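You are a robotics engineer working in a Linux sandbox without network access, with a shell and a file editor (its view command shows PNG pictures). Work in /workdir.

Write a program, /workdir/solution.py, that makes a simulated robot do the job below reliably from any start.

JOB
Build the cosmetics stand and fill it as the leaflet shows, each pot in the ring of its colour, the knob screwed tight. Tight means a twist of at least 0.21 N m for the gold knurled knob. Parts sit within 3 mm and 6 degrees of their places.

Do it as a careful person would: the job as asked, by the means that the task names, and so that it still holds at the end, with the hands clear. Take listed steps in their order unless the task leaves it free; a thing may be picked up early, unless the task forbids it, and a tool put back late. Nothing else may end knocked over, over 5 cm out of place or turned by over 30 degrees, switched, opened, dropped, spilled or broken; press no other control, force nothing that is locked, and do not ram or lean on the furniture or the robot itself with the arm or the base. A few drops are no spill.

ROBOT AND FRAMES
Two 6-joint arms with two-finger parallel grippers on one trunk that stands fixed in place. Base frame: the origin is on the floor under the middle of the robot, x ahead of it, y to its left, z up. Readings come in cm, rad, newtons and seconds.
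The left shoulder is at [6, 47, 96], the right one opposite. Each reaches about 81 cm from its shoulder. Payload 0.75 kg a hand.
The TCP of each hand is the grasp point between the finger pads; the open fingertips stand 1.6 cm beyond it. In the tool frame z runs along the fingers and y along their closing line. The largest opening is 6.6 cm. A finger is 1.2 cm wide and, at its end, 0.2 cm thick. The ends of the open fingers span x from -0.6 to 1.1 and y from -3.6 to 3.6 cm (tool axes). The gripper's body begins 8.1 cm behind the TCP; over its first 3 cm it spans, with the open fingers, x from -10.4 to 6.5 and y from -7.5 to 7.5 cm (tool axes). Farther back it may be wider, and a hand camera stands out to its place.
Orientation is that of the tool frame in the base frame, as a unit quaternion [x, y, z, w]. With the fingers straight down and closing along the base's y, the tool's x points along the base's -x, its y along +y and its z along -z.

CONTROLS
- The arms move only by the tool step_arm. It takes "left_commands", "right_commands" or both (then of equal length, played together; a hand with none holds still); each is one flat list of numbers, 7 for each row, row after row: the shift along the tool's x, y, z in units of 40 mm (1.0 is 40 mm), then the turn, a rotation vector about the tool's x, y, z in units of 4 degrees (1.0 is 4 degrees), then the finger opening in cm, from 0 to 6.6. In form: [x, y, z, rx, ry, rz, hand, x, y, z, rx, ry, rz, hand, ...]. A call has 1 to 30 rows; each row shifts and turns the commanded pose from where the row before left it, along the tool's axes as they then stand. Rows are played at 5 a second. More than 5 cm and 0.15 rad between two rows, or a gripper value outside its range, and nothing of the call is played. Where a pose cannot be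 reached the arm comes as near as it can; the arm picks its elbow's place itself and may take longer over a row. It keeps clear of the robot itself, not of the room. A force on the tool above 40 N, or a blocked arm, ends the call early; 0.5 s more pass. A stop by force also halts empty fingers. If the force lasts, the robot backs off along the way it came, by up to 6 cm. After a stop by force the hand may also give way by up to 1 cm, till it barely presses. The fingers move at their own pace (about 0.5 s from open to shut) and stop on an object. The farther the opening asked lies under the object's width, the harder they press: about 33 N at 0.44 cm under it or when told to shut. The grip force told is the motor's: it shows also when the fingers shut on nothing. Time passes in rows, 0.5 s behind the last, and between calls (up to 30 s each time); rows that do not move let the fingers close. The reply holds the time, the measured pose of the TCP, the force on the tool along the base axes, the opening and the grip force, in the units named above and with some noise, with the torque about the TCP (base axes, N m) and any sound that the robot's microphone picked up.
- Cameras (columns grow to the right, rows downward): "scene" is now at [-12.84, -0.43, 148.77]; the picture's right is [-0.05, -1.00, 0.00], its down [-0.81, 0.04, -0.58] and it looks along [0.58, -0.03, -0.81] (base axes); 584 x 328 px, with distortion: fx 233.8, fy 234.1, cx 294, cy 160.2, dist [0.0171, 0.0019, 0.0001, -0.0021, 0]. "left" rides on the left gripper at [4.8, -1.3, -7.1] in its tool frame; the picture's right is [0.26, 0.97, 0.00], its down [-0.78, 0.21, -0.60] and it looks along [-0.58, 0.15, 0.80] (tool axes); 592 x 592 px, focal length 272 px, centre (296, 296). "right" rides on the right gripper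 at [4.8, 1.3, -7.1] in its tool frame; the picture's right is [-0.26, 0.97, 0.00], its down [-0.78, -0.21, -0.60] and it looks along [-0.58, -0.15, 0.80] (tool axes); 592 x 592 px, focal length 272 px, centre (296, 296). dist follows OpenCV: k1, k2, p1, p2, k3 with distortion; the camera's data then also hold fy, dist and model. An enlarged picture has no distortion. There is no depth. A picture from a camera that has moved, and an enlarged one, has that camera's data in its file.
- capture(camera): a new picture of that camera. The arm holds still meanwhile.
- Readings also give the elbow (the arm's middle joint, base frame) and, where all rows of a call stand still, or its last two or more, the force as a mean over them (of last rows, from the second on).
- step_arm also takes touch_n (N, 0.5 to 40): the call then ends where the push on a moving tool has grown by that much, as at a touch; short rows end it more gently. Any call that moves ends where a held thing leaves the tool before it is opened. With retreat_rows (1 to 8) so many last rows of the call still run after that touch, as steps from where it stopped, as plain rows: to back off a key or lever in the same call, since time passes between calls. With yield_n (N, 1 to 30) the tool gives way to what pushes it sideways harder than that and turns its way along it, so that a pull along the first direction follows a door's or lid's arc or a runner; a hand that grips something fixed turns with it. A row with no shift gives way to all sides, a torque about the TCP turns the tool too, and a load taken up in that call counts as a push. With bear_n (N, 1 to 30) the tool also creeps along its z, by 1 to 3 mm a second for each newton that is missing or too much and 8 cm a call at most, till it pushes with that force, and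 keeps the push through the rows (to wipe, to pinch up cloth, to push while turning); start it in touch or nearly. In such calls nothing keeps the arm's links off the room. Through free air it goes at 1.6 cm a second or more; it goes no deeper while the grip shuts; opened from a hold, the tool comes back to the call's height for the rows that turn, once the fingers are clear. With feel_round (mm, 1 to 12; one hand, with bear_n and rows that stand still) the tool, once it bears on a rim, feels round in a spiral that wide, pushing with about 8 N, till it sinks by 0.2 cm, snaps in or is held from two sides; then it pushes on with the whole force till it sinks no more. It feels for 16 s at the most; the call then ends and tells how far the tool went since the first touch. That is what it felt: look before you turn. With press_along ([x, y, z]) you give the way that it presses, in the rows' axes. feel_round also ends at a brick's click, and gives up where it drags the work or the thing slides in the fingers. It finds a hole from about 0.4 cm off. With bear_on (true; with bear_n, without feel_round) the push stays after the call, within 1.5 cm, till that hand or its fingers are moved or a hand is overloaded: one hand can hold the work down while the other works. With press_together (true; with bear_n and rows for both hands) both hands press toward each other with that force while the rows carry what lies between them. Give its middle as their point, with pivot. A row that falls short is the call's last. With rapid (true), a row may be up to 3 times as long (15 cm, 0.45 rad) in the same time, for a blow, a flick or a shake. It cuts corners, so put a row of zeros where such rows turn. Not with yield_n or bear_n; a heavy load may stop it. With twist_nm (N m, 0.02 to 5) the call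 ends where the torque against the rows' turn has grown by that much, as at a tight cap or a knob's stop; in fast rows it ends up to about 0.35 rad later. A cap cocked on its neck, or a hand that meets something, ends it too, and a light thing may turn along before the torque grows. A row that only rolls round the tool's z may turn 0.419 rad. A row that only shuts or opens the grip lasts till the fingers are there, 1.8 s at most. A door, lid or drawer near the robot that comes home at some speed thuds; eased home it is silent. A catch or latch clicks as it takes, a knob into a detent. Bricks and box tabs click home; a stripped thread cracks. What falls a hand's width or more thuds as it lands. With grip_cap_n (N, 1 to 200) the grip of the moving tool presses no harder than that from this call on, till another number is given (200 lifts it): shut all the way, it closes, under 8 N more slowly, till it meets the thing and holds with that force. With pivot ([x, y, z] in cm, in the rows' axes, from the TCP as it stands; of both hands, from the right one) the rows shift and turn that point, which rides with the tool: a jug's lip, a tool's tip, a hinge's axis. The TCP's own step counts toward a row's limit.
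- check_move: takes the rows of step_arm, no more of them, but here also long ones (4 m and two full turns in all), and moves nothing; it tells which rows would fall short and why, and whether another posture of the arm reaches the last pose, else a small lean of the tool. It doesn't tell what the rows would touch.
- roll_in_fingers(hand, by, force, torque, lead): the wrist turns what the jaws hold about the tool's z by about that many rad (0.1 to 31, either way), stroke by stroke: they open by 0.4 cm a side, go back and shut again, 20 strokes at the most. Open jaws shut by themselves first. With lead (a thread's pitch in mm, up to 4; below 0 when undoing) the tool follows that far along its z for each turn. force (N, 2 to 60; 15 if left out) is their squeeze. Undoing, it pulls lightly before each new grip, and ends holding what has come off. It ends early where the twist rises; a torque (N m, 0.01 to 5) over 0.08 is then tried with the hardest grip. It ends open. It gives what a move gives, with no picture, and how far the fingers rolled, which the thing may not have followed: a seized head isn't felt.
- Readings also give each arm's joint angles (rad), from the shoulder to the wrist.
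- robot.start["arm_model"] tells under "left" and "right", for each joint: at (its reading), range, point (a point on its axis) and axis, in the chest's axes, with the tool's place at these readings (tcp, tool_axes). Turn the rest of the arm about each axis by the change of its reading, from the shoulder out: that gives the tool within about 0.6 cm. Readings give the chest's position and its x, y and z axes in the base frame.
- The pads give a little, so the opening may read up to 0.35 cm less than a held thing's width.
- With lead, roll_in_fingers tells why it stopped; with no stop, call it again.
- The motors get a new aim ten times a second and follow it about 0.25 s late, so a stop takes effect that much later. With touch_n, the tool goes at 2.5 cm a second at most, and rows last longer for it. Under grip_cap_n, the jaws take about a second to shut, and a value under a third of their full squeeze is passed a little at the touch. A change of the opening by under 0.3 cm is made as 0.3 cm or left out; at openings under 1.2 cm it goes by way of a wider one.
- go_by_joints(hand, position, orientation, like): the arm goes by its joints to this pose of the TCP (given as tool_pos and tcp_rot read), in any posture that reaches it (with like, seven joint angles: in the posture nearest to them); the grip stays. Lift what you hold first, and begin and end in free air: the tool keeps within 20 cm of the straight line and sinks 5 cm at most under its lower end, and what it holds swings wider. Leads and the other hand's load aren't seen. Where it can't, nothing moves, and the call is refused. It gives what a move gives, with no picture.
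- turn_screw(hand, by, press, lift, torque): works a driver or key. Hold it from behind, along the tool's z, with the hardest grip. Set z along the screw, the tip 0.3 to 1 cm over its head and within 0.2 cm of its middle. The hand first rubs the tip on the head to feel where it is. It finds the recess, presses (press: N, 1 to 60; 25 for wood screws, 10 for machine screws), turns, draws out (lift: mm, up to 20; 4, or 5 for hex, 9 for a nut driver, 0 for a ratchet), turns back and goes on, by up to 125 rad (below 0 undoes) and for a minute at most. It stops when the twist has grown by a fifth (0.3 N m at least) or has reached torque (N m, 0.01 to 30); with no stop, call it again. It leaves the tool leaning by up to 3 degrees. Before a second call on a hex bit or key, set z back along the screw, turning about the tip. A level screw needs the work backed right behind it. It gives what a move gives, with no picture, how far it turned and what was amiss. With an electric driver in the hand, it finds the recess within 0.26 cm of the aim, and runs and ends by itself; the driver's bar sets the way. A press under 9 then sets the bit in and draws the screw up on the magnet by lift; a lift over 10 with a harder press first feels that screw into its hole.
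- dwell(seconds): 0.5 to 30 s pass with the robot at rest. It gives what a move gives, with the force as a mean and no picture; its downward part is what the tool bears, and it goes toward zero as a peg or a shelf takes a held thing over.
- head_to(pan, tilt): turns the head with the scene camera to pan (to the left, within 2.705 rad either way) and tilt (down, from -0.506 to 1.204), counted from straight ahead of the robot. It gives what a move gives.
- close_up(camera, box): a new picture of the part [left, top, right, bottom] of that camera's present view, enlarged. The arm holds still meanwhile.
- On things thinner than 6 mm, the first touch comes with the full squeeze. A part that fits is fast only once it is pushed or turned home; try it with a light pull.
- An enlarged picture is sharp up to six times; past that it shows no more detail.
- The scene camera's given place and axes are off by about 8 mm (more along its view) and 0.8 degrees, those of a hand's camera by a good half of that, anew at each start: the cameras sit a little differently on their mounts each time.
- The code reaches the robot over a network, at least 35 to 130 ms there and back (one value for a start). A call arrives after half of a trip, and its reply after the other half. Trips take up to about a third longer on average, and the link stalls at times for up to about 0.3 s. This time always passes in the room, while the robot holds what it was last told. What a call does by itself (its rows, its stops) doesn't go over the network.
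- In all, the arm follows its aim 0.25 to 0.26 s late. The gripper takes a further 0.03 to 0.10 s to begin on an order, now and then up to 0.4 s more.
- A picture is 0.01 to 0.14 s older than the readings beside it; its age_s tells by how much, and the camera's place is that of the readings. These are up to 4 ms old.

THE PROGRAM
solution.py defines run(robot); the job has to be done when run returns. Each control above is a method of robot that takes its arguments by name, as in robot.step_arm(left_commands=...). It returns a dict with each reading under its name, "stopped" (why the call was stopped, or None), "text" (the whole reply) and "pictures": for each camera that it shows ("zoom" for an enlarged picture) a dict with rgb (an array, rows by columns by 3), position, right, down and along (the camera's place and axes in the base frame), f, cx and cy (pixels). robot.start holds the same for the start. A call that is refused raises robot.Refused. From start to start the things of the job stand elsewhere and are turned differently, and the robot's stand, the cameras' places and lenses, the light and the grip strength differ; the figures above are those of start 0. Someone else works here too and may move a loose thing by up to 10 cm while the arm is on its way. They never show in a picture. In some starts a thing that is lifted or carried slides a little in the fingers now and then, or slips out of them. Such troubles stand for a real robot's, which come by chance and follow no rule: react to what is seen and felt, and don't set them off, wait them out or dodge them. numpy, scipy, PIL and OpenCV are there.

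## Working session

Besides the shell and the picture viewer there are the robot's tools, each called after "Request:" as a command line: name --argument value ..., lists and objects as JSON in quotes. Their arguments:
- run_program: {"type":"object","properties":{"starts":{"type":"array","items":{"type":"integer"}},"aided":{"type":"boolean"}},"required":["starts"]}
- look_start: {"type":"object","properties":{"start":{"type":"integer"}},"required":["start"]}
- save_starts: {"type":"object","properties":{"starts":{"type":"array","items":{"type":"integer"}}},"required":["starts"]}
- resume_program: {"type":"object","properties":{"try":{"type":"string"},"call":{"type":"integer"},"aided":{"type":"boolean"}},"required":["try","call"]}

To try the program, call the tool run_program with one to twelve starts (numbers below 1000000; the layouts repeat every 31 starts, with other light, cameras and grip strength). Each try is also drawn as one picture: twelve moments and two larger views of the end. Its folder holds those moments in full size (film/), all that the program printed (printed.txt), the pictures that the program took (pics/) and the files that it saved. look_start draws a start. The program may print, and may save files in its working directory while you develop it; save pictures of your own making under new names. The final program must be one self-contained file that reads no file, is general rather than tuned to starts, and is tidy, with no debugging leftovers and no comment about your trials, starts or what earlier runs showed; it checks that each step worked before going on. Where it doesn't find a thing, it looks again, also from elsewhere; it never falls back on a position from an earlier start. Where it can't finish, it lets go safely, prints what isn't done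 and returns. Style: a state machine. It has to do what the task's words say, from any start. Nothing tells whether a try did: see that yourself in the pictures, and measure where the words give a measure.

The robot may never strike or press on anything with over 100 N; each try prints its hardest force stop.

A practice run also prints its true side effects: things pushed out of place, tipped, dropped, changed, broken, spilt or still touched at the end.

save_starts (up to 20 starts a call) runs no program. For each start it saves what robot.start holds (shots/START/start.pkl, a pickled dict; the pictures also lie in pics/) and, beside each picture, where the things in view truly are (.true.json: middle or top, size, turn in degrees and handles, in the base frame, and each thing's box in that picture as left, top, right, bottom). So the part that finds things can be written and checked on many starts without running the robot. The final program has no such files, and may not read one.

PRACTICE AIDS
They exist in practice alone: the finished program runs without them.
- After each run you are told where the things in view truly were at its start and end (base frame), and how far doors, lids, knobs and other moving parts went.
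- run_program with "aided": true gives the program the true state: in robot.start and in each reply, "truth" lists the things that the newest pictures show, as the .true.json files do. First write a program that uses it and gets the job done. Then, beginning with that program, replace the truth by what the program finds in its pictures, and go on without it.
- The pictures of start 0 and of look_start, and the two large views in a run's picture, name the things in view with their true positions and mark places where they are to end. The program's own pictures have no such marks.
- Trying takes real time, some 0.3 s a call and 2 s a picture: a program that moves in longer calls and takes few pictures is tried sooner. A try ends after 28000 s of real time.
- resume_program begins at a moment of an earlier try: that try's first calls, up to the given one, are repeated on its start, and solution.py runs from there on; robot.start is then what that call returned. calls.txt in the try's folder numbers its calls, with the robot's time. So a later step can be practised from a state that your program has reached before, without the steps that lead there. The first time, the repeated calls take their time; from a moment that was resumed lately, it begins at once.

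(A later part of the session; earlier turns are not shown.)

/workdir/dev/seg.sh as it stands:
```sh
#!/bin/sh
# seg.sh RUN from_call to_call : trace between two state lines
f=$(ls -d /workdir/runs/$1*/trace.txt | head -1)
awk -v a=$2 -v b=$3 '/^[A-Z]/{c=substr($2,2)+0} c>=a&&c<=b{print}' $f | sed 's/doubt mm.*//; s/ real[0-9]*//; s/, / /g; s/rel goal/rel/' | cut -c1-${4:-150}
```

```bash
cd /workdir && cat src/d_vision.py; cat src/f_world.py
```

```text
# ------------------------------------------------------------------ pictures

def camera_pose(picture):
    axes = np.array([picture["right"], picture["down"], picture["along"]]).T
    return pose(Rotation.from_matrix(axes).as_matrix(), picture["position"])


def stitched(tiles):
    """One picture out of enlarged ones that were taken from the same place."""
    f = np.mean([t["f"] for t in tiles])
    centres = [np.array([t["cx"], t["cy"]]) for t in tiles]
    low = np.min([-c / t["f"] for t, c in zip(tiles, centres)], 0)
    high = np.max([(t["rgb"].shape[1::-1] - c) / t["f"] for t, c in zip(tiles, centres)], 0)
    size = ((high - low) * f).astype(int)
    rgb = np.zeros((size[1], size[0], 3), np.uint8)
    for t, c in zip(tiles, centres):
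        scale = f / t["f"]
        warp = np.c_[np.eye(2) * scale, (0.5 - c) * scale - low * f - 0.5]
        cv2.warpAffine(np.asarray(t["rgb"], np.uint8), warp, size.tolist(), rgb, cv2.INTER_LINEAR, cv2.BORDER_TRANSPARENT)
    return dict(tiles[0], rgb=rgb, f=f, cx=-low[0] * f, cy=-low[1] * f)


class View:
    """One picture without distortion, and the pose of its camera (z along the view)."""

    BINS = 8

    def __init__(self, picture):
        self.f, self.centre = picture["f"], np.array([picture["cx"], picture["cy"]]) - 0.5
        self.rgb = np.ascontiguousarray(picture["rgb"], np.uint8)
        self.pose = camera_pose(picture)
        self.size = np.array(self.rgb.shape[1::-1])
        tone = (np.arange(256, dtype=np.float32) / 255 + 0.01) ** 0.65 * 255
        self.tone = cv2.GaussianBlur(tone[self.rgb], (0, 0), 0.9)
        gx = cv2.Sobel(self.tone, cv2.CV_32F, 1, 0) / 8
        gy = cv2.Sobel(self.tone, cv2.CV_32F, 0, 1) / 8
        xx, yy, xy = (gx * gx).sum(2), (gy * gy).sum(2), (gx * gy).sum(2)
        self.slope = np.sqrt((xx + yy + np.hypot(xx - yy, 2 * xy)) / 2)
        self.facing = np.arctan2(2 * xy, xx - yy) / 2
        self.grain = float(np.clip(np.percentile(self.slope[::3, ::3], 35), 0.5, 3.0))
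        self._gaps = None

    @property
    def eye(self):
        return self.pose[:3, 3]

    def project(self, points):
        """Pixels and depths of points."""
        local = (np.asarray(points, float) - self.eye) @ self.pose[:3, :3]
        depth = np.maximum(local[..., 2:], 1e-3)
        return self.centre + self.f * local[..., :2] / depth, depth[..., 0]

    def shows(self, pixels, border=2):
        return ((pixels >= border) & (pixels <= self.size - 1 - border)).all(-1)

    def ground(self, pixels, height):
        """Where the rays through these pixels meet a level plane."""
        flat = (np.asarray(pixels, float) - self.centre) / self.f
        rays = np.concatenate([flat, np.ones_like(flat[..., :1])], -1) @ self.pose[:3, :3].T
        return self.eye + rays * (height - self.eye[2]) / rays[..., 2:]

    def sample(self, image, points):
        """The values of an image of this view where it shows a table of points; 0 outside it."""
        at = self.project(points)[0].clip(-9999, 9999).astype(np.float32)
        return cv2.remap(image, at[..., 0], at[..., 1], cv2.INTER_LINEAR)

    def gaps(self):
        """For each edge direction, every pixel's distance from the next edge of that direction."""
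        if self._gaps is None:
            rows, cols = np.indices(self.slope.shape, np.float32)
            dx, dy = np.cos(self.facing), np.sin(self.facing)
            ridge = self.slope > 2.2 * self.grain + 0.6
            for s in (1, -1):
                ridge &= self.slope >= cv2.remap(self.slope, cols + s * dx, rows + s * dy, cv2.INTER_LINEAR)
            _, labels, stats, _ = cv2.connectedComponentsWithStats(ridge.astype(np.uint8))
            ridge &= stats[labels, cv2.CC_STAT_AREA] >= 6
            maps = []
            for b in range(self.BINS):
                alike = np.abs(wrap(self.facing - b * np.pi / self.BINS, np.pi)) < 0.33
                maps.append(cv2.distanceTransform((~(ridge & alike)).astype(np.uint8), cv2.DIST_L2, 3))
            self._gaps = np.minimum(maps, 200)
        return self._gaps

    def crossings(self, pixels, normals, reach):
        """Edges met along each normal: their offsets in pixels and their weights (0 where there is none)."""
        steps = np.arange(-reach - 2, reach + 3)
        tangents = normals[:, ::-1] * (1, -1)
        profile = 0
        for along in (-1.5, 0, 1.5):
            at = ((pixels + along * tangents)[:, None] + steps[:, None] * normals[:, None]).astype(np.float32)
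            profile = profile + cv2.remap(self.tone, at[..., 0], at[..., 1], cv2.INTER_LINEAR,
                                          borderMode=cv2.BORDER_REPLICATE) / 3
        slope = np.linalg.norm(profile[:, 2:] - profile[:, :-2], axis=2) / 2
        before, here, after = slope[:, :-2], slope[:, 1:-1], slope[:, 2:]
        peak = (here >= before) & (here > after) & (here > 1.5 * self.grain + 0.4)
        offsets = steps[2:-2] + np.clip((after - before) / (2 * (2 * here - before - after) + 1e-6), -0.5, 0.5)
        return offsets, np.where(peak, here ** 2 / (here ** 2 + (3 * self.grain + 1) ** 2), 0)


def hidden(points, eye, bodies, skin):
    """Which points the bodies (shapes with their poses) hide from eye."""
    out = np.zeros(len(points), bool)
    if len(points):
        middle = points.mean(0)
        ray, size = middle - eye, np.linalg.norm(points - middle, axis=1).max()
        for shape, place in bodies:
            to_body = apply(place, shape.bounds.mean(0)) - eye
            aside = norm(to_body - ray * min(max(to_body @ ray / (ray @ ray), 0), 1))
            if aside < size + norm(shape.bounds[1] - shape.bounds[0]) / 2:
                back = inverse(place)
                out[~out] = shape.hides(apply(back, points[~out]), apply(back, eye), skin)
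    return out


def visible_edges(view, bodies, others, spacing):
    """Points and tangents of the edges of bodies that the view can show, some spacing pixels apart."""
    found = []
    for shape, place in bodies:
        rows = shape.edges(apply(inverse(place), view.eye))
        points, tangents = apply(place, rows[:, :3]), rows[:, 3:] @ place[:3, :3].T
        pixels, depth = view.project(points)
        length = np.linalg.norm(view.project(points + tangents * Shape.PITCH)[0] - pixels, axis=1)
        keep = view.shows(pixels) & (depth > 1) & ((np.arange(len(rows)) * 0.618034) % 1 < length / spacing)
        found.append(np.c_[points, tangents][keep])
    found = np.concatenate(found)
    for group, skin in ((bodies, Shape.SKIN), (others, -0.05)):
        found = found[~hidden(found[:, :3], view.eye, group, skin)]
    return found[:, :3], found[:, 3:]


def image_motion(view, points, tangents, about):
    """Pixels, edge normals, and how the pixels move with a step of the body (see nudged)."""
    pixels, depth = view.project(points)
    flat = (pixels - view.centre) / view.f
    axes = view.pose[:3, :3].T
    by_shift = (axes[:2] - flat[..., None] * axes[2]) * (view.f / depth)[:, None, None]
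    along = (by_shift * tangents[:, None]).sum(2)
    normals = along[:, ::-1] * (1, -1) / (np.linalg.norm(along, axis=1, keepdims=True) + 1e-9)
    return pixels, normals, np.concatenate([by_shift, np.cross((points - about)[:, None], by_shift)], 2)


def spread(place=0.0, height=None, lean=0.0, yaw=None):
    """A square root of the covariance of a step: cm sideways and upward, degrees of lean and yaw."""
    height, yaw = place if height is None else height, lean if yaw is None else yaw
    return np.diag([place, place, height, lean * DEG, lean * DEG, yaw * DEG])


@dataclass
class Fit:
    pose: np.ndarray
    match: float          # share of the visible edges that the pictures show
    count: int            # number of edge points that could be seen
    doubt: np.ndarray     # standard error of the step at the body's middle


def best_of(fits):
    return max(fits, key=lambda fit: fit.match)


class Fitter:
    """Finds the pose of rigidly joined shapes from their edges in some views."""

    def __init__(self, views, bodies, others=(), middle=(0, 0, 0)):
        self.views, self.bodies, self.others, self.middle = views, bodies, list(others), middle
        self.rng = np.random.default_rng(0)

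    def edges(self, view, place, spacing):
        return visible_edges(view, [(s, place @ m) for s, m in self.bodies], self.others, spacing)

    def search(self, guess, root, keep):
        """The best few poses near a guess, by annealed sampling."""
        about = apply(guess, self.middle)
        tables = []
        for view in self.views:
            points, tangents = self.edges(view, guess, 5)
            pick = self.rng.permutation(len(points))[:260 // len(self.views)]
            if len(pick) > 5:
                pixels, normals, motion = image_motion(view, points[pick], tangents[pick], about)
                bins = np.round(np.arctan2(normals[:, 1], normals[:, 0]) / np.pi * View.BINS).astype(int)
                tables.append((view, pixels, (motion @ root).astype(np.float32), bins % View.BINS))
        if not tables:
            return [guess]
        size = root.shape[1]
        cloud = self.rng.normal(size=(2500, size)).astype(np.float32)
        stiff = sum(np.einsum("nij,nik->jk", m, m) / len(m) for _, _, m, _ in tables) / len(tables)
        blur = np.sqrt(np.trace(stiff)) / 4
        for _ in range(9):
            blur = max(blur, 1.2)
            score = -0.004 * (cloud ** 2).sum(1)
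            for view, pixels, motion, bins in tables:
                at = np.rint(pixels[..., None] + motion @ cloud.T).astype(int)
                gap = view.gaps()[bins[:, None], at[:, 1].clip(0, view.size[1] - 1),
                                  at[:, 0].clip(0, view.size[0] - 1)]
                score += (1 / (1 + (gap / blur) ** 2)).mean(0) / len(tables)
            cloud = cloud[np.argsort(-score)[:70]]
            if blur <= 1.2:
                break
            scatter = np.linalg.cholesky(np.linalg.inv(stiff / (1.3 * blur) ** 2 + 4 * np.eye(size)))
            noise = self.rng.normal(size=(1050, size)) @ scatter.T
            cloud = np.r_[cloud, np.tile(cloud, (15, 1)) + noise].astype(np.float32)
            blur *= 0.62
        best = []
        for c in cloud:
            if len(best) < keep and all((c - b) @ stiff @ (c - b) > 9 for b in best):
                best.append(c)
        return [nudged(guess, root @ b, about) for b in best]

    def refine(self, place, guess, root, widths=(5.0, 3.0, 1.8, 1.0)):
        """Robust least squares on the edge offsets, with the guess and its spread as a prior."""
        about = apply(guess, self.middle)
        z = np.linalg.lstsq(root, step_between(guess, place, about), rcond=None)[0]
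        match, count, system = 0.0, 0, np.eye(len(z))
        for width in widths:
            place = nudged(guess, root @ z, about)
            reach, rows, offsets, weights = int(2 * width + 2), [], [], []
            for view in self.views:
                points, tangents = self.edges(view, place, 5)
                if len(points):
                    pixels, normals, motion = image_motion(view, points, tangents, apply(place, self.middle))
                    o, w = view.crossings(pixels, normals, reach)
                    rows.append((motion * normals[..., None]).sum(1) @ root)
                    offsets.append(o)
                    weights.append(w)
            if not rows:
                break
            rows, offsets, weights = np.concatenate(rows), np.concatenate(offsets), np.concatenate(weights)
            index, change = np.arange(len(rows)), np.zeros(len(z))
            for _ in range(5):
                miss = offsets - (rows @ change)[:, None]
                pull = weights / (1 + (miss / width) ** 2) ** 2
                best = pull.argmax(1)
                w = pull[index, best] / (2.5 * width) ** 2
                system = rows.T @ (rows * w[:, None]) + np.eye(len(z))
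                change = np.linalg.solve(system, rows.T @ (w * offsets[index, best]) - z)
            z = z + change
            miss = offsets - (rows @ change)[:, None]
            match, count = float((np.sqrt(weights) * np.exp(-(miss / 1.5) ** 4)).max(1).mean()), len(rows)
        doubt = np.sqrt(np.diag(root @ np.linalg.solve(system, root.T)))
        return Fit(nudged(guess, root @ z, about), match, count, doubt)

    def find(self, guess, root, keep=3):
        return best_of(self.refine(p, guess, root) for p in self.search(guess, root, keep))


# ------------------------------------------------------------------ what stands where

MAT_COLOUR = np.array([0.367, 0.51, 0.467], np.float32)
COLOURS = {  # hue (degrees), saturation and brightness, in light that gives the mat its colour
    "white": ((-60, 300), (0.0, 0.13), 0.72),
    "pink": ((-30, 12), (0.09, 0.42), 0.35),
    "pale": ((-60, 50), (0.0, 0.42), 0.25),
    "red": ((-25, 16), (0.42, 1.0), 0.12),
    "gold": ((26, 100), (0.42, 1.0), 0.12),
    "yellow": ((36, 66), (0.40, 1.0), 0.2),
    "green": ((122, 160), (0.40, 1.0), 0.12),
    "blue": ((192, 236), (0.36, 1.0), 0.12),
    "purple": ((240, 295), (0.24, 1.0), 0.12),
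}


def level_grid(xs, ys, z):
    return np.stack(np.broadcast_arrays(xs[:, None], ys[None], z), -1).astype(float)


@dataclass(eq=False)
class Thing:
    kind: Kind
    pose: np.ndarray = None     # None while it is not known
    seat: np.ndarray = None     # its pose in the foot's frame, once it is on the stand
    failures: Counter = field(default_factory=Counter)    # how often each grip has not worked


class World:
    """The room, the stand and the loose parts, as far as they have been seen."""

    MAT_SHAPE, RACKS_SHAPE, RAILS_SHAPE = mat_shape(), racks_shape(), rails_shape()
    ROOM, PLATFORM = room_shapes(), platform_shape()
    LAYER = block((-26, -62, -9), (49, 62, 7.5))      # the room in which loose parts may stand

    def __init__(self):
        self.mat = None
        self.foot = Thing(FOOT)
        self.steps = [[Thing(kind) for kind in step] for step in LEAFLET]
        self.parts = sum(self.steps, [])
        self.rings = {}
        self.mirages = []     # kinds and poses that the scene camera has shown, and a closer look has not

    def with_foot_at(self, place):
        world = copy(self)
        world.foot = Thing(FOOT, place)
        return world

    def due(self):
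        """The parts that the leaflet's first unfinished step still needs."""
        return next(filter(None, ([t for t in step if t.seat is None] for step in self.steps)), [])

    def seated(self, kind):
        return [t.seat for t in self.parts if t.kind is kind and t.seat is not None]

    def seats(self, kind):
        """The free seats for a part of this kind, in the foot's frame."""
        if kind in POTS:
            seats = [shift(*diagonal(self.rings[kind.colour], RING_CIRCLE), kind.level)]
        elif kind is LIPSTICK:
            seats = [shift(*apply(self.seated(TRAY)[0], (*diagonal(k, SOCKET_CIRCLE), 0))[:2], kind.level) for k in range(4)]
        elif kind is DIVIDER:
            seats = []
            for turn in FOOT.turns:
                groove, lugs = apply(self.seated(COLUMN)[0] @ turn, (1.65, 0, 7)), apply(turn, (8.7, 0, 0))
                way = unit((lugs - groove) * (1, 1, 0))
                seats.append(pose(rot_z(bearing(way)), lugs - way * (8.7 - DIVIDER_MIDDLE) + UP * kind.level))
        else:
            seats = [shift(z=kind.level)]
        return [s for s in seats if all(norm((s - taken)[:3, 3]) > 1 for taken in self.seated(kind))]

    @property
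    def loose(self):
        return [t for t in self.parts if t.seat is None]

    @property
    def is_light(self):
        """Whether the stand is still light enough for a shoulder to lift."""
        return len(self.parts) - len(self.loose) <= 3

    def stand(self):
        """The foot and all that sits on it, in the foot's frame."""
        return [(FOOT.shape, np.eye(4))] + [(t.kind.shape, t.seat) for t in self.parts if t.seat is not None]

    def bodies(self, thing):
        """The shapes that move with a thing, in its frame."""
        return self.stand() if thing is self.foot else [(thing.kind.shape, np.eye(4))]

    def paints(self, thing):
        """Colours, and the points of a thing that have them, in its frame."""
        rings = [(colour, ring_points(k)) for colour, k in self.rings.items() if thing is self.foot]
        return rings + [(colour, apply(m, points)) for shape, m in self.bodies(thing) for colour, points in shape.paints]

    def things(self, without=()):
        """Shapes and poses of the stand and the loose parts."""
        found = [(t.kind.shape, t.pose) for t in self.loose if t.pose is not None and t not in without]
        if self.foot.pose is not None and self.foot not in without:
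            found += [(shape, self.foot.pose @ seat) for shape, seat in self.stand()]
        return found

    def fixtures(self):
        """The racks and the rails; these lie squarely under the washer while it is on them."""
        rails = self.mat @ shift(*RAILS)
        for thing in self.loose:
            if thing.kind is WASHER and thing.pose is not None and apart(rails, thing.pose)[0] < 0.8:
                rails = pose(rails[:3, :3], thing.pose[:3, 3])
        return [(self.RACKS_SHAPE, self.mat), (self.RAILS_SHAPE, rails)]

    def screens(self, without=()):
        """What may hide a thing in a picture."""
        return self.things(without) + self.fixtures() + [(self.PLATFORM, np.eye(4))]

    def solids(self, without=()):
        return self.screens(without) + [(shape, self.mat) for shape in (self.MAT_SHAPE, *self.ROOM)]

    def clutter(self, *without):
        """Points all over the loose parts, the racks and the rails."""
        corners = [apply(place, list(product(*box.T))) for shape, place in self.fixtures() for box in shape.boxes]
        return np.concatenate(corners + [apply(t.pose, t.kind.outline) for t in self.loose
                                         if t.pose is not None and t not in without])

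    @staticmethod
    def clearance(balls, solids):
        """The least gap between some balls and some solids, counted up to 3 cm."""
        least, middle = 3.0, balls[:, :3].mean(0)
        size = (np.linalg.norm(balls[:, :3] - middle, axis=1) + balls[:, 3]).max()
        for shape, place in solids:
            back = inverse(place)
            if box_distance(apply(back, middle)[None], shape.bounds[None])[0, 0] < size + least:
                least = min(least, (shape.distance(apply(back, balls[:, :3]), balls[:, 3] + least) - balls[:, 3]).min())
        return least

    def off_mat(self, point):
        """How far a point lies outside the mat (below 0 inside), and the way out."""
        local = apply(inverse(self.mat), point)[:2]
        over = np.abs(local) - MAT_HALF
        way = over.clip(0) if over.max() > 0 else (over == over.max()) * 1.0
        return norm(over.clip(0)) + min(over.max(), 0), self.mat[:3, :2] @ unit(way * np.sign(local))

    def rests(self, kind, view, pixel, lying):
        """Poses in which a part could rest with its coloured patch at this pixel."""
        patch = UP * kind.patch[0]

        def seen_at(rot, base):
            return pose(rot, view.ground(pixel, base + (rot @ patch)[2]) - rot @ patch)

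        if lying:
            off = self.off_mat(view.ground(pixel, MAT + kind.radius))[0]
            return [seen_at(rot_z(a) @ rot_y(np.pi / 2), z + kind.radius)
                    for z, fits in ((MAT, off < 2), (TABLE, off > -1)) if fits for a in np.arange(12) * np.pi / 6]
        off, way = self.off_mat(seen_at(np.eye(3), MAT)[:3, 3])
        levels = [(np.eye(3), z) for z, fits in ((MAT, off < 2), (TABLE, off > kind.radius - 3)) if fits]
        if kind.radius > 1.4 and -2 < off < kind.radius + 1:
            lean = np.arcsin(min((MAT - TABLE) / (kind.radius + max(off, 0)), 0.34))
            levels.append((rot_of(np.cross(UP, way) * lean), TABLE + kind.radius * np.sin(lean)))
        yaws = yaw_of(self.mat) + np.arange(0, 360 / (kind.folds or 360), 30) * DEG
        return [seen_at(rot @ rot_z(a), z) for rot, z in levels for a in yaws]

    def holders(self, kind):
        """The poses in which racks and rails hold parts of this kind."""
        return [self.mat @ shift(*at) for at in {DIVIDER: RACKS, WASHER: [RAILS]}.get(kind, [])]

    def unsteady(self, kind, place):
        """How far a standing part is from a pose in which mat or table would bear it."""
        if lean_of(place) > 5 * DEG:
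            return 0.0
        off = self.off_mat(place[:3, 3])[0]
        return max(0.0, off if place[2, 3] > (MAT + TABLE) / 2 else kind.radius - off)

    def crowded(self, kind, place):
        """Whether a part at this place would stand in a thing that is known."""
        core = apply(place, [UP * kind.height * share for share in (0.15, 0.5, 0.85)])
        for other in self.loose:
            if other.pose is not None:
                gap = norm(apply(other.pose, UP * other.kind.height / 2) - core[1])
                if gap < max(0.7 * (kind.half_width + other.kind.half_width), 1.5):
                    return True
        return any(shape.distance(apply(inverse(m), core), 2).min() < max(min(kind.half_width, 2) - 0.7, -0.1)
                   for shape, m in self.things())


def find_mat(view):
    """The mat's pose as this view shows it, or None."""
    xs, ys = np.arange(10, 90, 0.5), np.arange(-70, 70, 0.5)
    red, green, _ = np.moveaxis(view.sample(view.tone, level_grid(xs, ys, MAT)), 2, 0)
    greenness = cv2.blur((green - red) / (green + red + 40), (MAT_HALF[::-1] * 4).astype(int).tolist())
    row, column = np.unravel_index(greenness.argmax(), greenness.shape)
    fit = Fitter([view], [(World.MAT_SHAPE, np.eye(4))]).find(shift(xs[row], ys[column], MAT), spread(1.5, 0.8, 0.8, 2))
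    return fit.pose if fit.match > 0.35 else None


class Finder:
    """Looks for parts in one view: by their colour first, then by their edges."""

    CELL = 0.25
    SURE, CERTAIN = 0.66, 0.76

    def __init__(self, world, view, screens=(), mirages=()):
        self.world, self.view, self.screens, self.mirages = world, view, list(screens), mirages
        smooth = cv2.GaussianBlur(view.rgb, (0, 0), 1.0).astype(np.float32)
        on_mat = view.sample(smooth, apply(world.mat, level_grid(np.arange(-14, 15), np.arange(-38, 39), 0)))
        on_mat = on_mat[on_mat.min(2) > 0]
        mat = np.median(on_mat, 0) if len(on_mat) else MAT_COLOUR * 200
        gain = MAT_COLOUR / mat
        self.hsv = cv2.cvtColor(np.minimum(smooth * gain, 255 * gain.min()), cv2.COLOR_RGB2HSV)
        self.hsv[..., 0] = (self.hsv[..., 0] + 60) % 360 - 60
        self.masks = {}

    def mask(self, colour):
        if colour not in self.masks:
            hue, saturation, brightness = COLOURS[colour]
            inside = cv2.inRange(self.hsv, (hue[0], saturation[0], brightness), (hue[1], saturation[1], 99))
            self.masks[colour] = cv2.dilate(inside, None).astype(np.float32) / 255
        return self.masks[colour]

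    def blobs(self, kind):
        """Pixels at which the part's colour shows in about the right size, the likeliest first."""
        height, radius = kind.patch
        grid = level_grid(np.arange(-26, 24, self.CELL), np.arange(-60, 60, self.CELL), height)
        points = apply(self.world.mat, grid)
        top = self.view.sample(self.mask(kind.colour), points)
        taken = np.zeros(self.hsv.shape[:2], np.uint8)
        for shape, place in self.world.things():
            pixels, depth = self.view.project(apply(place, shape.marks[shape.marks[:, 2] < 8, :3]))
            if depth.min() > 1:
                cv2.fillConvexPoly(taken, cv2.convexHull(pixels.astype(np.int32)), 1)
        size = 0.55 * radius / self.CELL
        score = cv2.GaussianBlur(top, (0, 0), size) - cv2.GaussianBlur(top, (0, 0), 2 * size)
        on_leaflet = (grid[..., 0] + height > 19) & (np.abs(grid[..., 1] + 6) < 30)
        score[on_leaflet | (self.view.sample(taken, points) > 0)] *= 0.25
        for _ in range(24):
            row, column = np.unravel_index(score.argmax(), score.shape)
            if score[row, column] < 0.02:
                return
            cv2.circle(score, (int(column), int(row)), int((radius + 0.8) / self.CELL), 0, -1)
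            yield self.view.project(points[row, column])[0]

    def coloured(self, thing, place, reach=0.0):
        """The share of the part's painted faces that show their colours, at the best pose within reach; and that pose."""
        moves = np.arange(-reach, reach + 0.01, self.CELL)
        moves = level_grid(moves, moves, 0).reshape(-1, 3)
        colours, points = zip(*self.world.paints(thing))
        colours, points = np.repeat(colours, [len(p) for p in points]), apply(place, np.concatenate(points))
        facing = ~hidden(points, self.view.eye, [(shape, place @ m) for shape, m in self.world.bodies(thing)], Shape.SKIN)
        shown = facing & ~hidden(points, self.view.eye, self.world.screens([thing]) + self.screens, 0)
        score = np.zeros(len(moves))
        for colour in set(colours[shown]):
            score += self.view.sample(self.mask(colour), points[shown & (colours == colour)] + moves[:, None]).sum(1)
        score = score / max(shown.sum(), 0.6 * facing.sum(), 1) - 0.01 * np.linalg.norm(moves, axis=1)
        return score.max(), shift(*moves[score.argmax()]) @ place

    def fitter(self, thing):
        return Fitter([self.view], self.world.bodies(thing), self.world.screens([thing]) + self.screens, thing.kind.middle)

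    def ring_colours(self):
        """For each colour, the number of the foot's ring that has it."""
        rings = apply(self.world.foot.pose, [ring_points(k) for k in range(4)])
        shares = {pot.colour: self.view.sample(self.mask(pot.colour), rings).mean(1) for pot in POTS}
        order = max(permutations(range(4)), key=lambda ks: sum(share[k] for share, k in zip(shares.values(), ks)))
        return dict(zip(shares, order))

    def guesses(self, thing, lying):
        """Poses worth a closer look, the likeliest first."""
        kind, found = thing.kind, []
        for rank, pixel in enumerate(self.blobs(kind)):
            for place in self.world.rests(kind, self.view, pixel, lying):
                if not self.world.crowded(kind, place):
                    share, place = self.coloured(thing, place, 1.5)
                    if share > 0.4:
                        found.append((0.03 * rank - share, place))
            if len(found) > 30:
                break
        held = [place for place in self.world.holders(kind) if not self.world.crowded(kind, place)]
        return held + [place for _, place in sorted(found, key=lambda f: f[0])[:18]]

    def confirm(self, thing, least):
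        """The pose of a part that was known, or None if the view shows that it has gone."""
        fit = self.fitter(thing).find(thing.pose, spread(0.3, 0.05, 0.5, 2), 1)
        if fit.count < 15:
            return thing.pose
        if fit.match * min(1.0, 0.3 + self.coloured(thing, fit.pose)[0]) < 0.9 * least:
            return None
        return thing.pose if apart(thing.pose, fit.pose)[0] < 0.7 else fit.pose

    def stand(self, least):
        """The stand's pose: the known one if the view agrees with it, else the best one round about, or None."""
        foot, known, fitter = self.world.foot, self.world.foot.pose, self.fitter(self.world.foot)
        fit = fitter.find(known, spread(0.6, 0.2, 0.3, 5))
        if fit.match < self.SURE:
            pan = Fitter([self.view], [(pan_shape(), np.eye(4))], fitter.others)
            spot = best_of(pan.find(shift(x, y) @ known, spread(1.2, 0.2, 0.3, 0), 1)
                           for x, y in product(range(-12, 13, 3), repeat=2))
            fit = best_of([fit] + [fitter.find(place @ turn, spread(0.6, 0.2, 0.3, 6), 1)
                                   for place in (known, spot.pose) for turn in TURNS[:6]])
        if fit.match < least:
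            return None
        places = FOOT.turned_like(fit.pose, known) @ FOOT.turns
        place = places[np.argmax([self.coloured(foot, place)[0] for place in places] + np.array([0.03, 0, 0, 0]))]
        distance, angle = apart(known, place)
        return known if distance < 0.9 and angle < 5 * DEG else upright(place, MAT)

    def is_mirage(self, kind, place):
        return any(other is kind and norm((place - seen)[:3, 3]) < 1.2 and place[:3, 2] @ seen[:3, 2] > 0.9
                   for other, seen in self.mirages)

    def find(self, thing, least):
        """The pose of a part that is missing, if some place matches it by at least this much."""
        kind, fitter, best, found = thing.kind, self.fitter(thing), least, None
        for lying in (False, True)[:1 + kind.can_lie]:
            if best > self.SURE:
                break
            for guess in self.guesses(thing, lying):
                slack = 3.0 if lean_of(guess) > 0.05 else 0.4
                fit = fitter.find(guess, spread(0.4 + 0.1 * kind.radius, 0.08 * slack, slack,
                                                12 if kind.folds or lying else 0), 2)
                score = fit.match * min(1.0, 0.1 + self.coloured(thing, fit.pose)[0])
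                score -= 0.2 * min(self.world.unsteady(kind, fit.pose), 1.0) + 0.05 * lying
                self.log.append((kind.name, lying, round(score, 2), round(fit.match, 2), fit.pose))
                if score > best and not self.world.crowded(kind, fit.pose) and not self.is_mirage(kind, fit.pose):
                    best, found = score, fit.pose
                if best > self.CERTAIN:
                    break
        return found

    log = []
```

```bash
cd /workdir && cat src/a_geom.py src/b_shape.py src/g_cal.py; cat dev/sg.sh dev/tr.sh dev/stat.py dev/ed.py
```

```text
from collections import Counter
from contextlib import suppress
from copy import copy
from dataclasses import dataclass, field
from enum import Enum, auto
from functools import cache, cached_property
from itertools import chain, permutations, product

import cv2
import numpy as np
from scipy.optimize import least_squares
from scipy.spatial.transform import Rotation

# ------------------------------------------------------------------ frames
# Lengths are in cm, angles in rad; a pose is a 4 x 4 matrix.

UP = np.array([0.0, 0.0, 1.0])
DEG = np.pi / 180


def pose(rot=None, pos=None):
    m = np.eye(4)
    if rot is not None:
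        m[:3, :3] = rot
    if pos is not None:
        m[:3, 3] = pos
    return m


def shift(x=0.0, y=0.0, z=0.0):
    return pose(pos=(x, y, z))


def inverse(m):
    return pose(m[:3, :3].T, -m[:3, :3].T @ m[:3, 3])


def apply(m, points):
    return np.asarray(points, float) @ m[:3, :3].T + m[:3, 3]


def rot_y(a):
    c, s = np.cos(a), np.sin(a)
    return np.array([[c, 0, s], [0, 1, 0], [-s, 0, c]])


def rot_z(a):
    c, s = np.cos(a), np.sin(a)
    return np.array([[c, -s, 0], [s, c, 0], [0, 0, 1]])


def spin(a):
    return pose(rot_z(a))


def rot_of(vector):
    return cv2.Rodrigues(np.asarray(vector, float))[0]


def vector_of(rot):
    return Rotation.from_matrix(rot).as_rotvec()


def norm(v):
    return float(np.linalg.norm(v))


def unit(v):
    return np.asarray(v, float) / (norm(v) + 1e-12)


def wrap(a, period=2 * np.pi):
    return (a + period / 2) % period - period / 2


def bearing(v):
    return float(np.arctan2(v[1], v[0]))


def yaw_of(m):
    return float(np.arctan2(m[1, 0] - m[0, 1], m[0, 0] + m[1, 1]))


def lean_of(m):
    return float(np.arccos(np.clip(m[2, 2], -1, 1)))


def upright(m, height):
    """A pose with its lean taken out, at a height."""
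    return pose(rot_z(yaw_of(m)), (*m[:2, 3], height))


def turn_onto(a, b):
    """The least rotation that takes direction a to direction b."""
    axis = np.cross(a, b)
    return rot_of(unit(axis) * np.arctan2(norm(axis), np.dot(a, b)))


def nudged(m, step, about):
    """Pose m shifted by step[:3] and turned by step[3:] about a point, all in the outer frame."""
    rot = rot_of(step[3:])
    return pose(rot, about + step[:3] - rot @ about) @ m


def step_between(a, b, about):
    """The step for which nudged(a, step, about) is b."""
    d = b @ inverse(a)
    return np.r_[apply(d, about) - about, vector_of(d[:3, :3])]


def blend(a, b, share):
    return nudged(a, step_between(a, b, a[:3, 3]) * share, a[:3, 3])


def apart(a, b):
    """The distance and the angle between two poses."""
    step = step_between(a, b, a[:3, 3])
    return norm(step[:3]), norm(step[3:])


# ------------------------------------------------------------------ shapes

class Shape:
    """A rigid thing: solids (tubes, boxes, balls) that take up room, and edges that show in pictures."""

    PITCH = 0.06
    SKIN = 0.02

    def __init__(self, balls=()):
        self.tubes, self.boxes, self.balls = np.zeros((0, 6)), np.zeros((0, 2, 3)), np.reshape(balls, (-1, 4))
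        self.marks, self.walls, self.paints = np.zeros((0, 6)), [], []

    def line(self, a, b):
        a, b = np.array(a, float), np.array(b, float)
        n = int(norm(b - a) / self.PITCH + 1.37)
        t = (np.arange(n)[:, None] + 0.5) / n
        self.marks = np.r_[self.marks, np.c_[a + (b - a) * t, np.tile(unit(b - a), (n, 1))]]

    def loop(self, corners):
        for a, b in zip(corners, np.roll(corners, 1, axis=0)):
            self.line(a, b)

    def square(self, half, z):
        self.loop([(half, half, z), (-half, half, z), (-half, -half, z), (half, -half, z)])

    def circle(self, r, z, at=(0, 0)):
        n = int(2 * np.pi * r / self.PITCH + 1.37)
        a = np.arange(n) * 2 * np.pi / n
        c, s = np.cos(a), np.sin(a)
        self.marks = np.r_[self.marks, np.c_[at[0] + r * c, at[1] + r * s, np.full(n, z), -s, c, np.zeros(n)]]

    def tube(self, inner, outer, low, high, at=(0, 0), outline=True):
        self.tubes = np.r_[self.tubes, [(*at, inner, outer, low, high)]]
        if outline:
            self.walls.append((*at, outer, low, high))

    def box(self, a, b, quarter=0, edges="top side bottom"):
        ends = np.array([a, b]) @ rot_z(quarter * np.pi / 2).T
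        lo, hi = ends.min(0), ends.max(0)
        self.boxes = np.r_[self.boxes, [(lo, hi)]]
        ring = np.array([(lo[0], lo[1], 0), (hi[0], lo[1], 0), (hi[0], hi[1], 0), (lo[0], hi[1], 0)])
        bottom, top = ring + lo[2] * UP, ring + hi[2] * UP
        if "top" in edges:
            self.loop(top)
        if "bottom" in edges:
            self.loop(bottom)
        if "side" in edges:
            for p, q in zip(bottom, top):
                self.line(p, q)

    def paint(self, colour, start, end):
        """Notes the colour of a round surface that runs from one (radius, height) to another."""
        share, a = (np.arange(60) + 0.5) / 60, np.arange(60) * 2.39996
        r, z = (np.array(start) + share[:, None] * np.subtract(end, start)).T
        self.paints.append((colour, np.c_[r * np.cos(a), r * np.sin(a), z]))

    @cached_property
    def bounds(self):
        """The lowest and the highest corner of a box round all solids."""
        x, y, _, r, low, high = self.tubes.T
        ends = np.r_[np.c_[x - r, y - r, low], np.c_[x + r, y + r, high], self.boxes.reshape(-1, 3),
                     self.balls[:, :3] - self.balls[:, 3:], self.balls[:, :3] + self.balls[:, 3:]]
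        return np.array([ends.min(0), ends.max(0)])

    def distance(self, points, within=np.inf):
        """Each point's distance from the solids; beyond `within` it may be told too small."""
        out = box_distance(points, self.bounds[None])[:, 0]
        near = out < within
        if near.any():
            p = points[near]
            x, y, inner, outer, low, high = self.tubes.T
            r = np.hypot(p[:, :1] - x, p[:, 1:2] - y)
            side = np.maximum(np.where(inner > 0, inner - r, -np.inf), r - outer)
            end = np.maximum(low - p[:, 2:], p[:, 2:] - high)
            tubes = np.hypot(side.clip(0), end.clip(0)) + np.maximum(side, end).clip(max=0)
            balls = np.linalg.norm(p[:, None] - self.balls[:, :3], axis=2) - self.balls[:, 3]
            out[near] = np.c_[tubes, box_distance(p, self.boxes), balls].min(1)
        return out

    def edges(self, eye):
        """Points and tangents of all edges, with the outlines of round walls as seen from eye."""
        out = [self.marks]
        for x, y, r, low, high in self.walls:
            n = int((high - low) / self.PITCH + 1.37)
            z = low + (high - low) * (np.arange(n) + 0.5) / n
            to_eye = eye[:2] - (x, y)
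            half = np.arccos(min(r / (norm(to_eye) + 1e-9), 1.0))
            for a in bearing(to_eye) + np.array([half, -half]):
                rows = np.tile([x + r * np.cos(a), y + r * np.sin(a), 0, 0, 0, 1.0], (n, 1))
                rows[:, 2] = z
                out.append(rows)
        return np.concatenate(out)

    def hides(self, points, eye, skin=SKIN):
        """Which points this shape hides from eye; a skin below 0 makes its solids larger."""
        ray = eye - points
        ray[np.abs(ray) < 1e-9] = 1e-9
        hidden = crosses(points, ray, self.bounds[None], min(skin, 0))
        if not hidden.any():
            return hidden
        p, ray = points[hidden], ray[hidden]
        x, y, inner, outer, low, high = self.tubes.T
        ta, tb = (low + skin - p[:, 2:]) / ray[:, 2:], (high - skin - p[:, 2:]) / ray[:, 2:]
        px, py, a = p[:, :1] - x, p[:, 1:2] - y, ray[:, :1] ** 2 + ray[:, 1:2] ** 2
        mid = -(px * ray[:, :1] + py * ray[:, 1:2]) / a
        miss = px ** 2 + py ** 2 - mid ** 2 * a
        wide = np.sqrt(np.maximum((outer - skin) ** 2 - miss, 0) / a)
        bore = np.sqrt(np.maximum(np.where(inner > 0, inner + skin, 0) ** 2 - miss, 0) / a)
        enter = np.maximum(np.minimum(ta, tb), mid - wide).clip(0)
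        leave = np.minimum(np.maximum(ta, tb), mid + wide).clip(max=1)
        by_tubes = ((enter < leave) & ((enter < mid - bore) | (leave > mid + bore))).any(1)
        to_balls = self.balls[:, :3] - p[:, None]
        along = ((to_balls * ray[:, None]).sum(2) / (ray ** 2).sum(1, keepdims=True)).clip(0, 1)
        by_balls = (np.linalg.norm(to_balls - along[..., None] * ray[:, None], axis=2) < self.balls[:, 3] - skin).any(1)
        hidden[hidden] = by_tubes | by_balls | crosses(p, ray, self.boxes, skin)
        return hidden


def box_distance(points, boxes):
    out = np.maximum(boxes[:, 0] - points[:, None], points[:, None] - boxes[:, 1])
    return np.linalg.norm(out.clip(0), axis=2) + out.max(2, initial=-np.inf).clip(max=0)


def crosses(points, rays, boxes, skin):
    """Which of the stretches from points along rays pass through any of the boxes."""
    ta = (boxes[:, 0] + skin - points[:, None]) / rays[:, None]
    tb = (boxes[:, 1] - skin - points[:, None]) / rays[:, None]
    return (np.minimum(ta, tb).max(2, initial=0) < np.maximum(ta, tb).min(2, initial=1)).any(1)


# ------------------------------------------------------------------ calibration

class Calibration:
    """Finds from views of the stand's foot how an arm differs from its readings.

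    The unknowns are the offsets of the six joints, the seat of the camera and the seat of the shoulder.
    """

    SPREAD = np.r_[np.array([1.5, 1, 1, 3, 3, 3]) * DEG, [0.5] * 3, [0.5 * DEG] * 3, [1.0] * 3, [0.7 * DEG] * 3]
    NOISE = np.r_[[0.02] * 3, [0.05 * DEG] * 3]
    MIDDLE = UP * 2

    def __init__(self, arm, foot):
        self.arm, self.foot, self.sightings, self.errors = arm, foot, [], np.zeros(18)

    def camera(self, read_joints, errors):
        tool = nudged(self.arm.read.tool(read_joints + errors[:6]), errors[12:], self.arm.read.base[:3, 3])
        return tool @ pose(rot_of(errors[9:12]), errors[6:9]) @ self.arm.mount

    def viewpoints(self, is_free, count):
        """Free postures whose views of the foot together tell the most."""
        arm, rng, middle, options = self.arm, np.random.default_rng(0), apply(self.foot, self.MIDDLE), []
        for _ in range(8000):
            ray = -rot_z(rng.uniform(0, 2 * np.pi)) @ rot_y(rng.uniform(0.1, 1.0))[:, 2]
            turn = turn_onto(UP, ray) @ rot_z(rng.uniform(0, 2 * np.pi)) @ rot_y(rng.uniform(0, 0.4))
            camera = pose(turn @ rot_z(rng.uniform(0, 2 * np.pi)), middle - ray * rng.uniform(27, 44))
            tool = camera @ inverse(arm.mount)
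            q = arm.posture(tool)
            if arm.reaches(tool, 2.0) and np.abs(q[[3, 5]]).max() < 2 and is_free(q):
                effects = np.array([step_between(camera, self.camera(q, e / 100), middle) * 100 / self.NOISE
                                    for e in np.diag(self.SPREAD)])
                options.append((q, effects @ effects.T))
            if len(options) == 120:
                break
        known, chosen = np.eye(18), []
        while options and len(chosen) < count:
            q, gain = options.pop(np.argmax([np.linalg.slogdet(known + gain)[1] for _, gain in options]))
            known = known + gain
            chosen.append(q)
        return chosen

    def misses(self, errors):
        return np.array([step_between(self.foot, self.camera(q, errors) @ seen, apply(self.foot, self.MIDDLE))
                         for q, seen in self.sightings]) / self.NOISE

    def add(self, view, foot):
        """Takes in the foot's pose as the arm's latest view gave it, and puts the arm right."""
        self.sightings.append((self.arm.read.posture(self.arm.read_pose), inverse(view.pose) @ foot))
        self.errors = errors = least_squares(lambda e: np.r_[self.misses(e).ravel(), e / self.SPREAD], self.errors,
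                                             x_scale=self.SPREAD, loss="soft_l1", f_scale=1.5).x
        self.arm.offsets, self.arm.mount_error = errors[:6], pose(rot_of(errors[9:12]), errors[6:9])
        self.arm.base = nudged(self.arm.read.base, errors[12:], self.arm.read.base[:3, 3])

    def agreeing(self):
        """The number of views that the result explains."""
        return int((np.abs(self.misses(self.errors)).max(1) < 6).sum()) if self.sightings else 0
#!/bin/sh
# sg.sh RUN from to : compact trace
/workdir/dev/seg.sh $1 $2 $3 400 | grep -v "^CHOOSE\|^SURVEY" | sed -E 's/^ +//; s/ moved//; s/glide //; s/-0\.0([] ])/0\1/g; s/([[ ])0\.0([] ])/\10\2/g; s/([[ -])0\./\1./g; s/\.0([] ])/\1/g; s/ w [0-9.]+//; s/ n[0-9]+//; s/rounds //; s/ miss//' | cut -c1-${4:-120}
#!/bin/sh
# tr.sh RUN [pattern]: short trace
f=$(ls -d /workdir/runs/$1*/trace.txt | head -1); grep -E "${2:-^PICK|^HAUL|^PUSH|TROUBLE|^END|^REPLAN|^SEARCH}" $f | cut -c1-170
"""per move summary: stat.py RUNPREFIX [kind regex]"""
import sys,glob,re
pat=sys.argv[2] if len(sys.argv)>2 else '.'
for f in sorted(glob.glob('/workdir/runs/%s*/trace.txt'%sys.argv[1])):
    L=open(f).read().split('\n'); moves=[]; cur=None
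    for l in L:
        if re.match('(PICK|HAUL|PUSH) ',l): cur=[l]; moves.append(cur)
        elif cur is not None: cur.append(l)
    out=[]
    for m in moves:
        h=m[0].split(); name=' '.join(h[4:7]).split(' cost')[0].split(' to')[0]
        if not re.search(pat,m[0]): continue
        n=lambda p:sum(bool(re.search(p,l)) for l in m)
        Fs=[max(abs(float(x)) for x in re.search(r'F \[(.*?)\]',l).group(1).split(',')[2:]) for l in m if 'glide' in l and 'rel goal' in l and float(re.search(r'glide c\d+ \[(.*?)\]',l).group(1).split(',')[2])<0]
        flags=''.join('%s%d'%(k,v) for k,v in (('L',n('^LINE_UP')),('I',n('^INSERT')),('f',n(' feel ')),('R',n('^REPLAN')),('T',n('TROUBLE'))) if v>{'L':1,'I':2 if re.search('div|col|tray',name) else 1}.get(k,0))
        F=max(Fs or [0])
        if flags or F>9 or len(sys.argv)>3: out.append('%s[%s] %s F%.0f'%(name.replace(' pot','').replace(' ',':'),h[1],flags,F))
    print(f.split('/')[-2],len(moves),'|',' | '.join(out))
def sub(f,a,b,n=1):
    f=f if f.startswith('/') else '/workdir/src/'+f
    s=open(f).read(); assert a in s,(f,a); open(f,'w').write(s.replace(a,b) if n==0 else s.replace(a,b,n))
def between(f,a,b,new):
    f=f if f.startswith('/') else '/workdir/src/'+f
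    s=open(f).read(); i=s.index(a); j=s.index(b,i) if b else len(s); open(f,'w').write(s[:i]+new+s[j:])
```

```bash
cd /workdir && python3 dev/stat.py 038 | head -150
```

```text
038_start33 25 | column:l57[c103] f1 F11 | tray:l35[c590]  F11 | dish:l20[c879] T1 F0 | washer:l20[c936] f1 F16 | knob:l0[c996]  F10
038_start34 26 | column:r57[c95] L2R1T1 F5 | spacer:l35[c769] L2R1 F6 | dish:l20[c806] T1 F0 | knob:l0[c921] T1 F5
038_start35 37 | blue:r30[c311] L3I2R1 F8 | divider:r32[c547] f1 F19 | tray:l35[c594] L2I7f1R1T1 F18 | dish:l28[c928] L5I4f3R1 F14 | washer:l20[c1029] f1 F16 | knob:r0[c1119] T1 F4 | knob:r0[c1160] T1 F0 | knob:r0[c1185] T1 F0 | knob:r0[c1208] T1 F0 | knob:r0[c1232] T1 F0 | knob:r0[c1256] T1 F0 | knob:r0[c1282] T1 F0 | knob:r0[c1305] T1 F0 | knob:r0[c1328] T1 F0 | knob:r0[c1352] T1 F0 | knob:r0[c1376] T1 F0
038_start40 24 | divider:l50[c527] f1 F16
038_start41 23 | HAUL:l45[c221] T1 F0 | HAUL:l58[c246] T1 F0 | HAUL:r45[c271] T1 F0 | green:r55[c325] L4I2f1R2 F9 | blue:r30[c506] L3I2R1 F8 | divider:r40[c562] L2I7R1T1 F30 | divider:r40[c704] L2I7R1T2 F9 | divider:r40[c839] T1 F0 | divider:r40[c858] T1 F0 | divider:r32[c877] f1 F16 | divider:r40[c924] T3 F5 | divider:l50[c1003] T2 F0 | divider:l60[c1030] T8 F0
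038_start46 26 | blue:l52[c330] L4I3R1 F8 | washer:l20[c915] f1 F16 | knob:l0[c973] L2I2 F7
```

```bash
cd /workdir && dev/sg.sh 038_start33 879 936 140; echo ------; dev/sg.sh 038_start34 806 850 140
```

```text
PICK c879 t1194 dish l20 cost 4 from [36.2 37.2 75] lean 0
fit276 dish m0.83 [-.08 -.06 .04] [0 .1 0] 
settle True 2 [.06 -.09 -.03] [-.2 0 -.1]
c884 [.15 .95 -2.45] got [.06 .88 -2.44] F [1 -3 4] 
c885 [.14 .27 -.57] got [.05 .19 -.55] F [-1 -1 4] 
c886 [.12 .18 -.3] got [.13 .13 -.29] F [1 -2 3] 
grip 0 -> 0 24.1 tool [-.07 .09 -.09]
TROUBLE the dish is not well in the hand
RECOVER c887 t1210 
grip 4.2 -> 4.17 .1 tool [0 .03 -.01]
c891 [-.44 -2.34 7.63] got [-.55 -1.51 6.85] F [2 0 -7] 
PICK c898 t1219 dish l28 cost 4.1 from [44.7 34.4 75] lean 0
fit277 dish m0.85 [-.05 -.05 0] [0 .1 0] 
settle True 4 [-.04 -.02 .15] [.1 .1 -.1]
c905 [-.94 -.59 -2.19] got [-.67 -.63 -2.02] F [2 0 3] 
c906 [-.51 -.11 -.69] got [-.64 -.14 -.83] F [3 0 3] 
c907 [.01 -.04 -.13] got [.01 -.04 -.05] F [0 1 4] 
grip 0 -> 2.49 31.9 tool [0 -.03 -.03]
c909 [0  4.6] got [-.73 .11 3.21] F [6 -2 -8] rel [-22.1 -23.67 -14.04] [-.9 -1.3 0]
c910 [0  1.39] got [-.09 .07 1.28] F [2 -1 -7] rel [-22.01 -23.82 -12.76] [-1 -1.5 0]
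CARRY c910 t1243 
LINE_UP c911 t1247 
fit278 dish m0.78 [.04 -.08 .11] [0 .3 0] 
fit279 foot m0.86 [-.01 .02 .01] [0 0 .1] 
settle True 4 [-.01 -.02 -.12] [.1 .2 .1]
fit280 dish m0.77 [0  0] [0  0] 
fit281 foot m0.85 [.01 -.02 0] [0 .1 0] 
INSERT c919 t1255 
c920 [0  -1.19] got [.02 -.1 -.91] F [0  4] rel [.04 -.03 3.02] [.2 .1 0]
c921 [0  -.28] got [.05 -.04 -.29] F [-1 0 5] rel [.1 -.02 2.73] [.2 .1 0]
fit282 dish m0.75 [0 0 0] [0  0] 
fit283 foot m0.85 [0 .02 0] [0 0 ] 
c924 [-.03 .04 -2.26] got [-.03 -.05 -2.27] F [0  3] rel [.09 -.05 .44] [.2 .1 0]
c925 [0  -.49] got [-.01 -.01 -.4] F [0 1 7] rel [.1 -.06 .04] [.1 .1 0]
RELEASE c925 t1262 
grip 4.2 -> 4.2 0 tool [.04 -.02 -.13]
c927 [-1.79 2.74 6.88] got [-1.68 2.7 5.39] F [7 -9 -1] 
fit284 foot m0.80 [.05 .03 0] [.1 -.1 -.1] 
fit285 dish m0.82 [.03 .01 -.01] [0 -.1 0] 
fit286 dish m0.82 [0 .02 -.01] [-.1 0 0] 
PICK c936 t1269 washer l20 cost 3.5 from [43.5 23.2 75.7] lean 0
fit287 washer m0.82 [-.04 .01 .1] [-.2 0 0] 
settle True 2 [-.01 .03 -.05] [.3 .2 -.4]
c941 [-.02 -.89 -2.5] got [-.06 -.95 -2.39] F [-8 4 4] 
c942 [.05 -.14 -.67] got [.13 -.22 -.53] F [-6 4 5] 
c943 [-.08 -.03 -.42] got [-.04 -.13 -.44] F [-5 2 4] 
grip 0 -> 2.19 31.8 tool [.02 -.04 0]
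c945 [0  4.6] got [-.4 .33 3.26] F [1 -2 -8] rel [-20.67 6.2 -14.83] [-1.3 .3 0]
c946 [0  1.34] got [.02 .01 1.27] F [2 -1 -8] rel [-20.69 6.17 -13.56] [-1.3 .3 0]
------
PICK c806 t1059 dish l20 cost 4 from [31 45.8 74.8] lean 9
fit254 dish m0.80 [-.01 -.01 .14] [-.1 .3 0] 
settle True 2 [-.08 .04 .11] [.3 .2 0]
c811 [.05 .36 -2.47] got [.04 .24 -2.46] F [2 -1 4] 
c812 [.02 .22 -.6] got [.02 .15 -.65] F [3 -2 5] 
c813 [0 .13 -.24] got [.05 .11 -.22] F [1 -1 5] 
grip 0 -> 0 26 tool [-.11 .01 -.06]
TROUBLE the dish is not well in the hand
RECOVER c814 t1073 
grip 4.2 -> 4.22 0 tool [.02 .02 -.02]
c818 [.03 -1.24 7.82] got [-.58 -.6 7.25] F [-1 0 -7] 
PICK c825 t1082 dish l28 cost 4.2 from [36.2 51.7 74] lean 0
fit255 dish m0.78 [.03 0 .13] [0 .1 0] 
settle False 4 [.08 .13 -.03] [.1 -.4 0]
c832 [-1.01 -.82 -2.29] got [-1.06 -.8 -2.29] F [3 2 4] 
c833 [-.16 -.22 -.53] got [-.18 -.32 -.57] F [2 1 3] 
c834 [-.07 0 -.23] got [0 -.01 -.12] F [3 1 4] 
grip 0 -> 2.42 32.9 tool [-.04 0 -.08]
c836 [0  4.6] got [-.3 -.1 3.68] F [6 1 -7] rel [-35.69 -35.92 -14.46] [-.5 -.8 0]
c837 [0  .92] got [-.12 -.05 .93] F [3 0 -7] rel [-35.56 -35.98 -13.53] [-.7 -1.1 0]
CARRY c837 t1103 
LINE_UP c838 t1108 
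fit256 dish m0.72 [-.08 .11 0] [.1 .3 0] 
fit257 foot m0.78 [-.01 -.02 -.01] [0 -.1 0] 
settle True 1 [-.04 -.04 -.1] [.3 .2 -.3]
fit258 dish m0.72 [0  0] [0 0 0] 
fit259 foot m0.81 [.01 .01 0] [0 0 0] 
INSERT c843 t1110 
c844 [0  -1.31] got [.1 -.04 -1.51] F [1 0 5] rel [.06 -.01 2.53] [.3 .4 0]
fit260 dish m0.72 [0 0 0] [.1 0 ] 
fit261 foot m0.81 [0 .03 .01] [0  0] 
c847 [-.03 .08 -2.13] got [-.04 .1 -2.05] F [0 1 3] rel [.01 -.01 .52] [.3 .3 0]
c848 [0  -.57] got [-.01 -.02 -.4] F [2 0 4] rel [.04 -.02 .12] [.3 .1 0]
c849 [0  -.17] got [.04 -.02 -.17] F [0  6] rel [.07 0 -.04] [.3 0 0]
RELEASE c849 t1117 
grip 4.2 -> 4.22 0 tool [-.09 -.06 -.07]
c851 [-1.6 2.87 6.88] got [-1.46 2.69 5.51] F [6 -12 -1] 
fit262 foot m0.83 [0 -.01 .01] [0 0 .1] 
fit263 dish m0.75 [.02 -.07 -.01] [-.1 .1 0] 
fit264 dish m0.75 [.01 -.07 -.02] [0 .1 0] 
```

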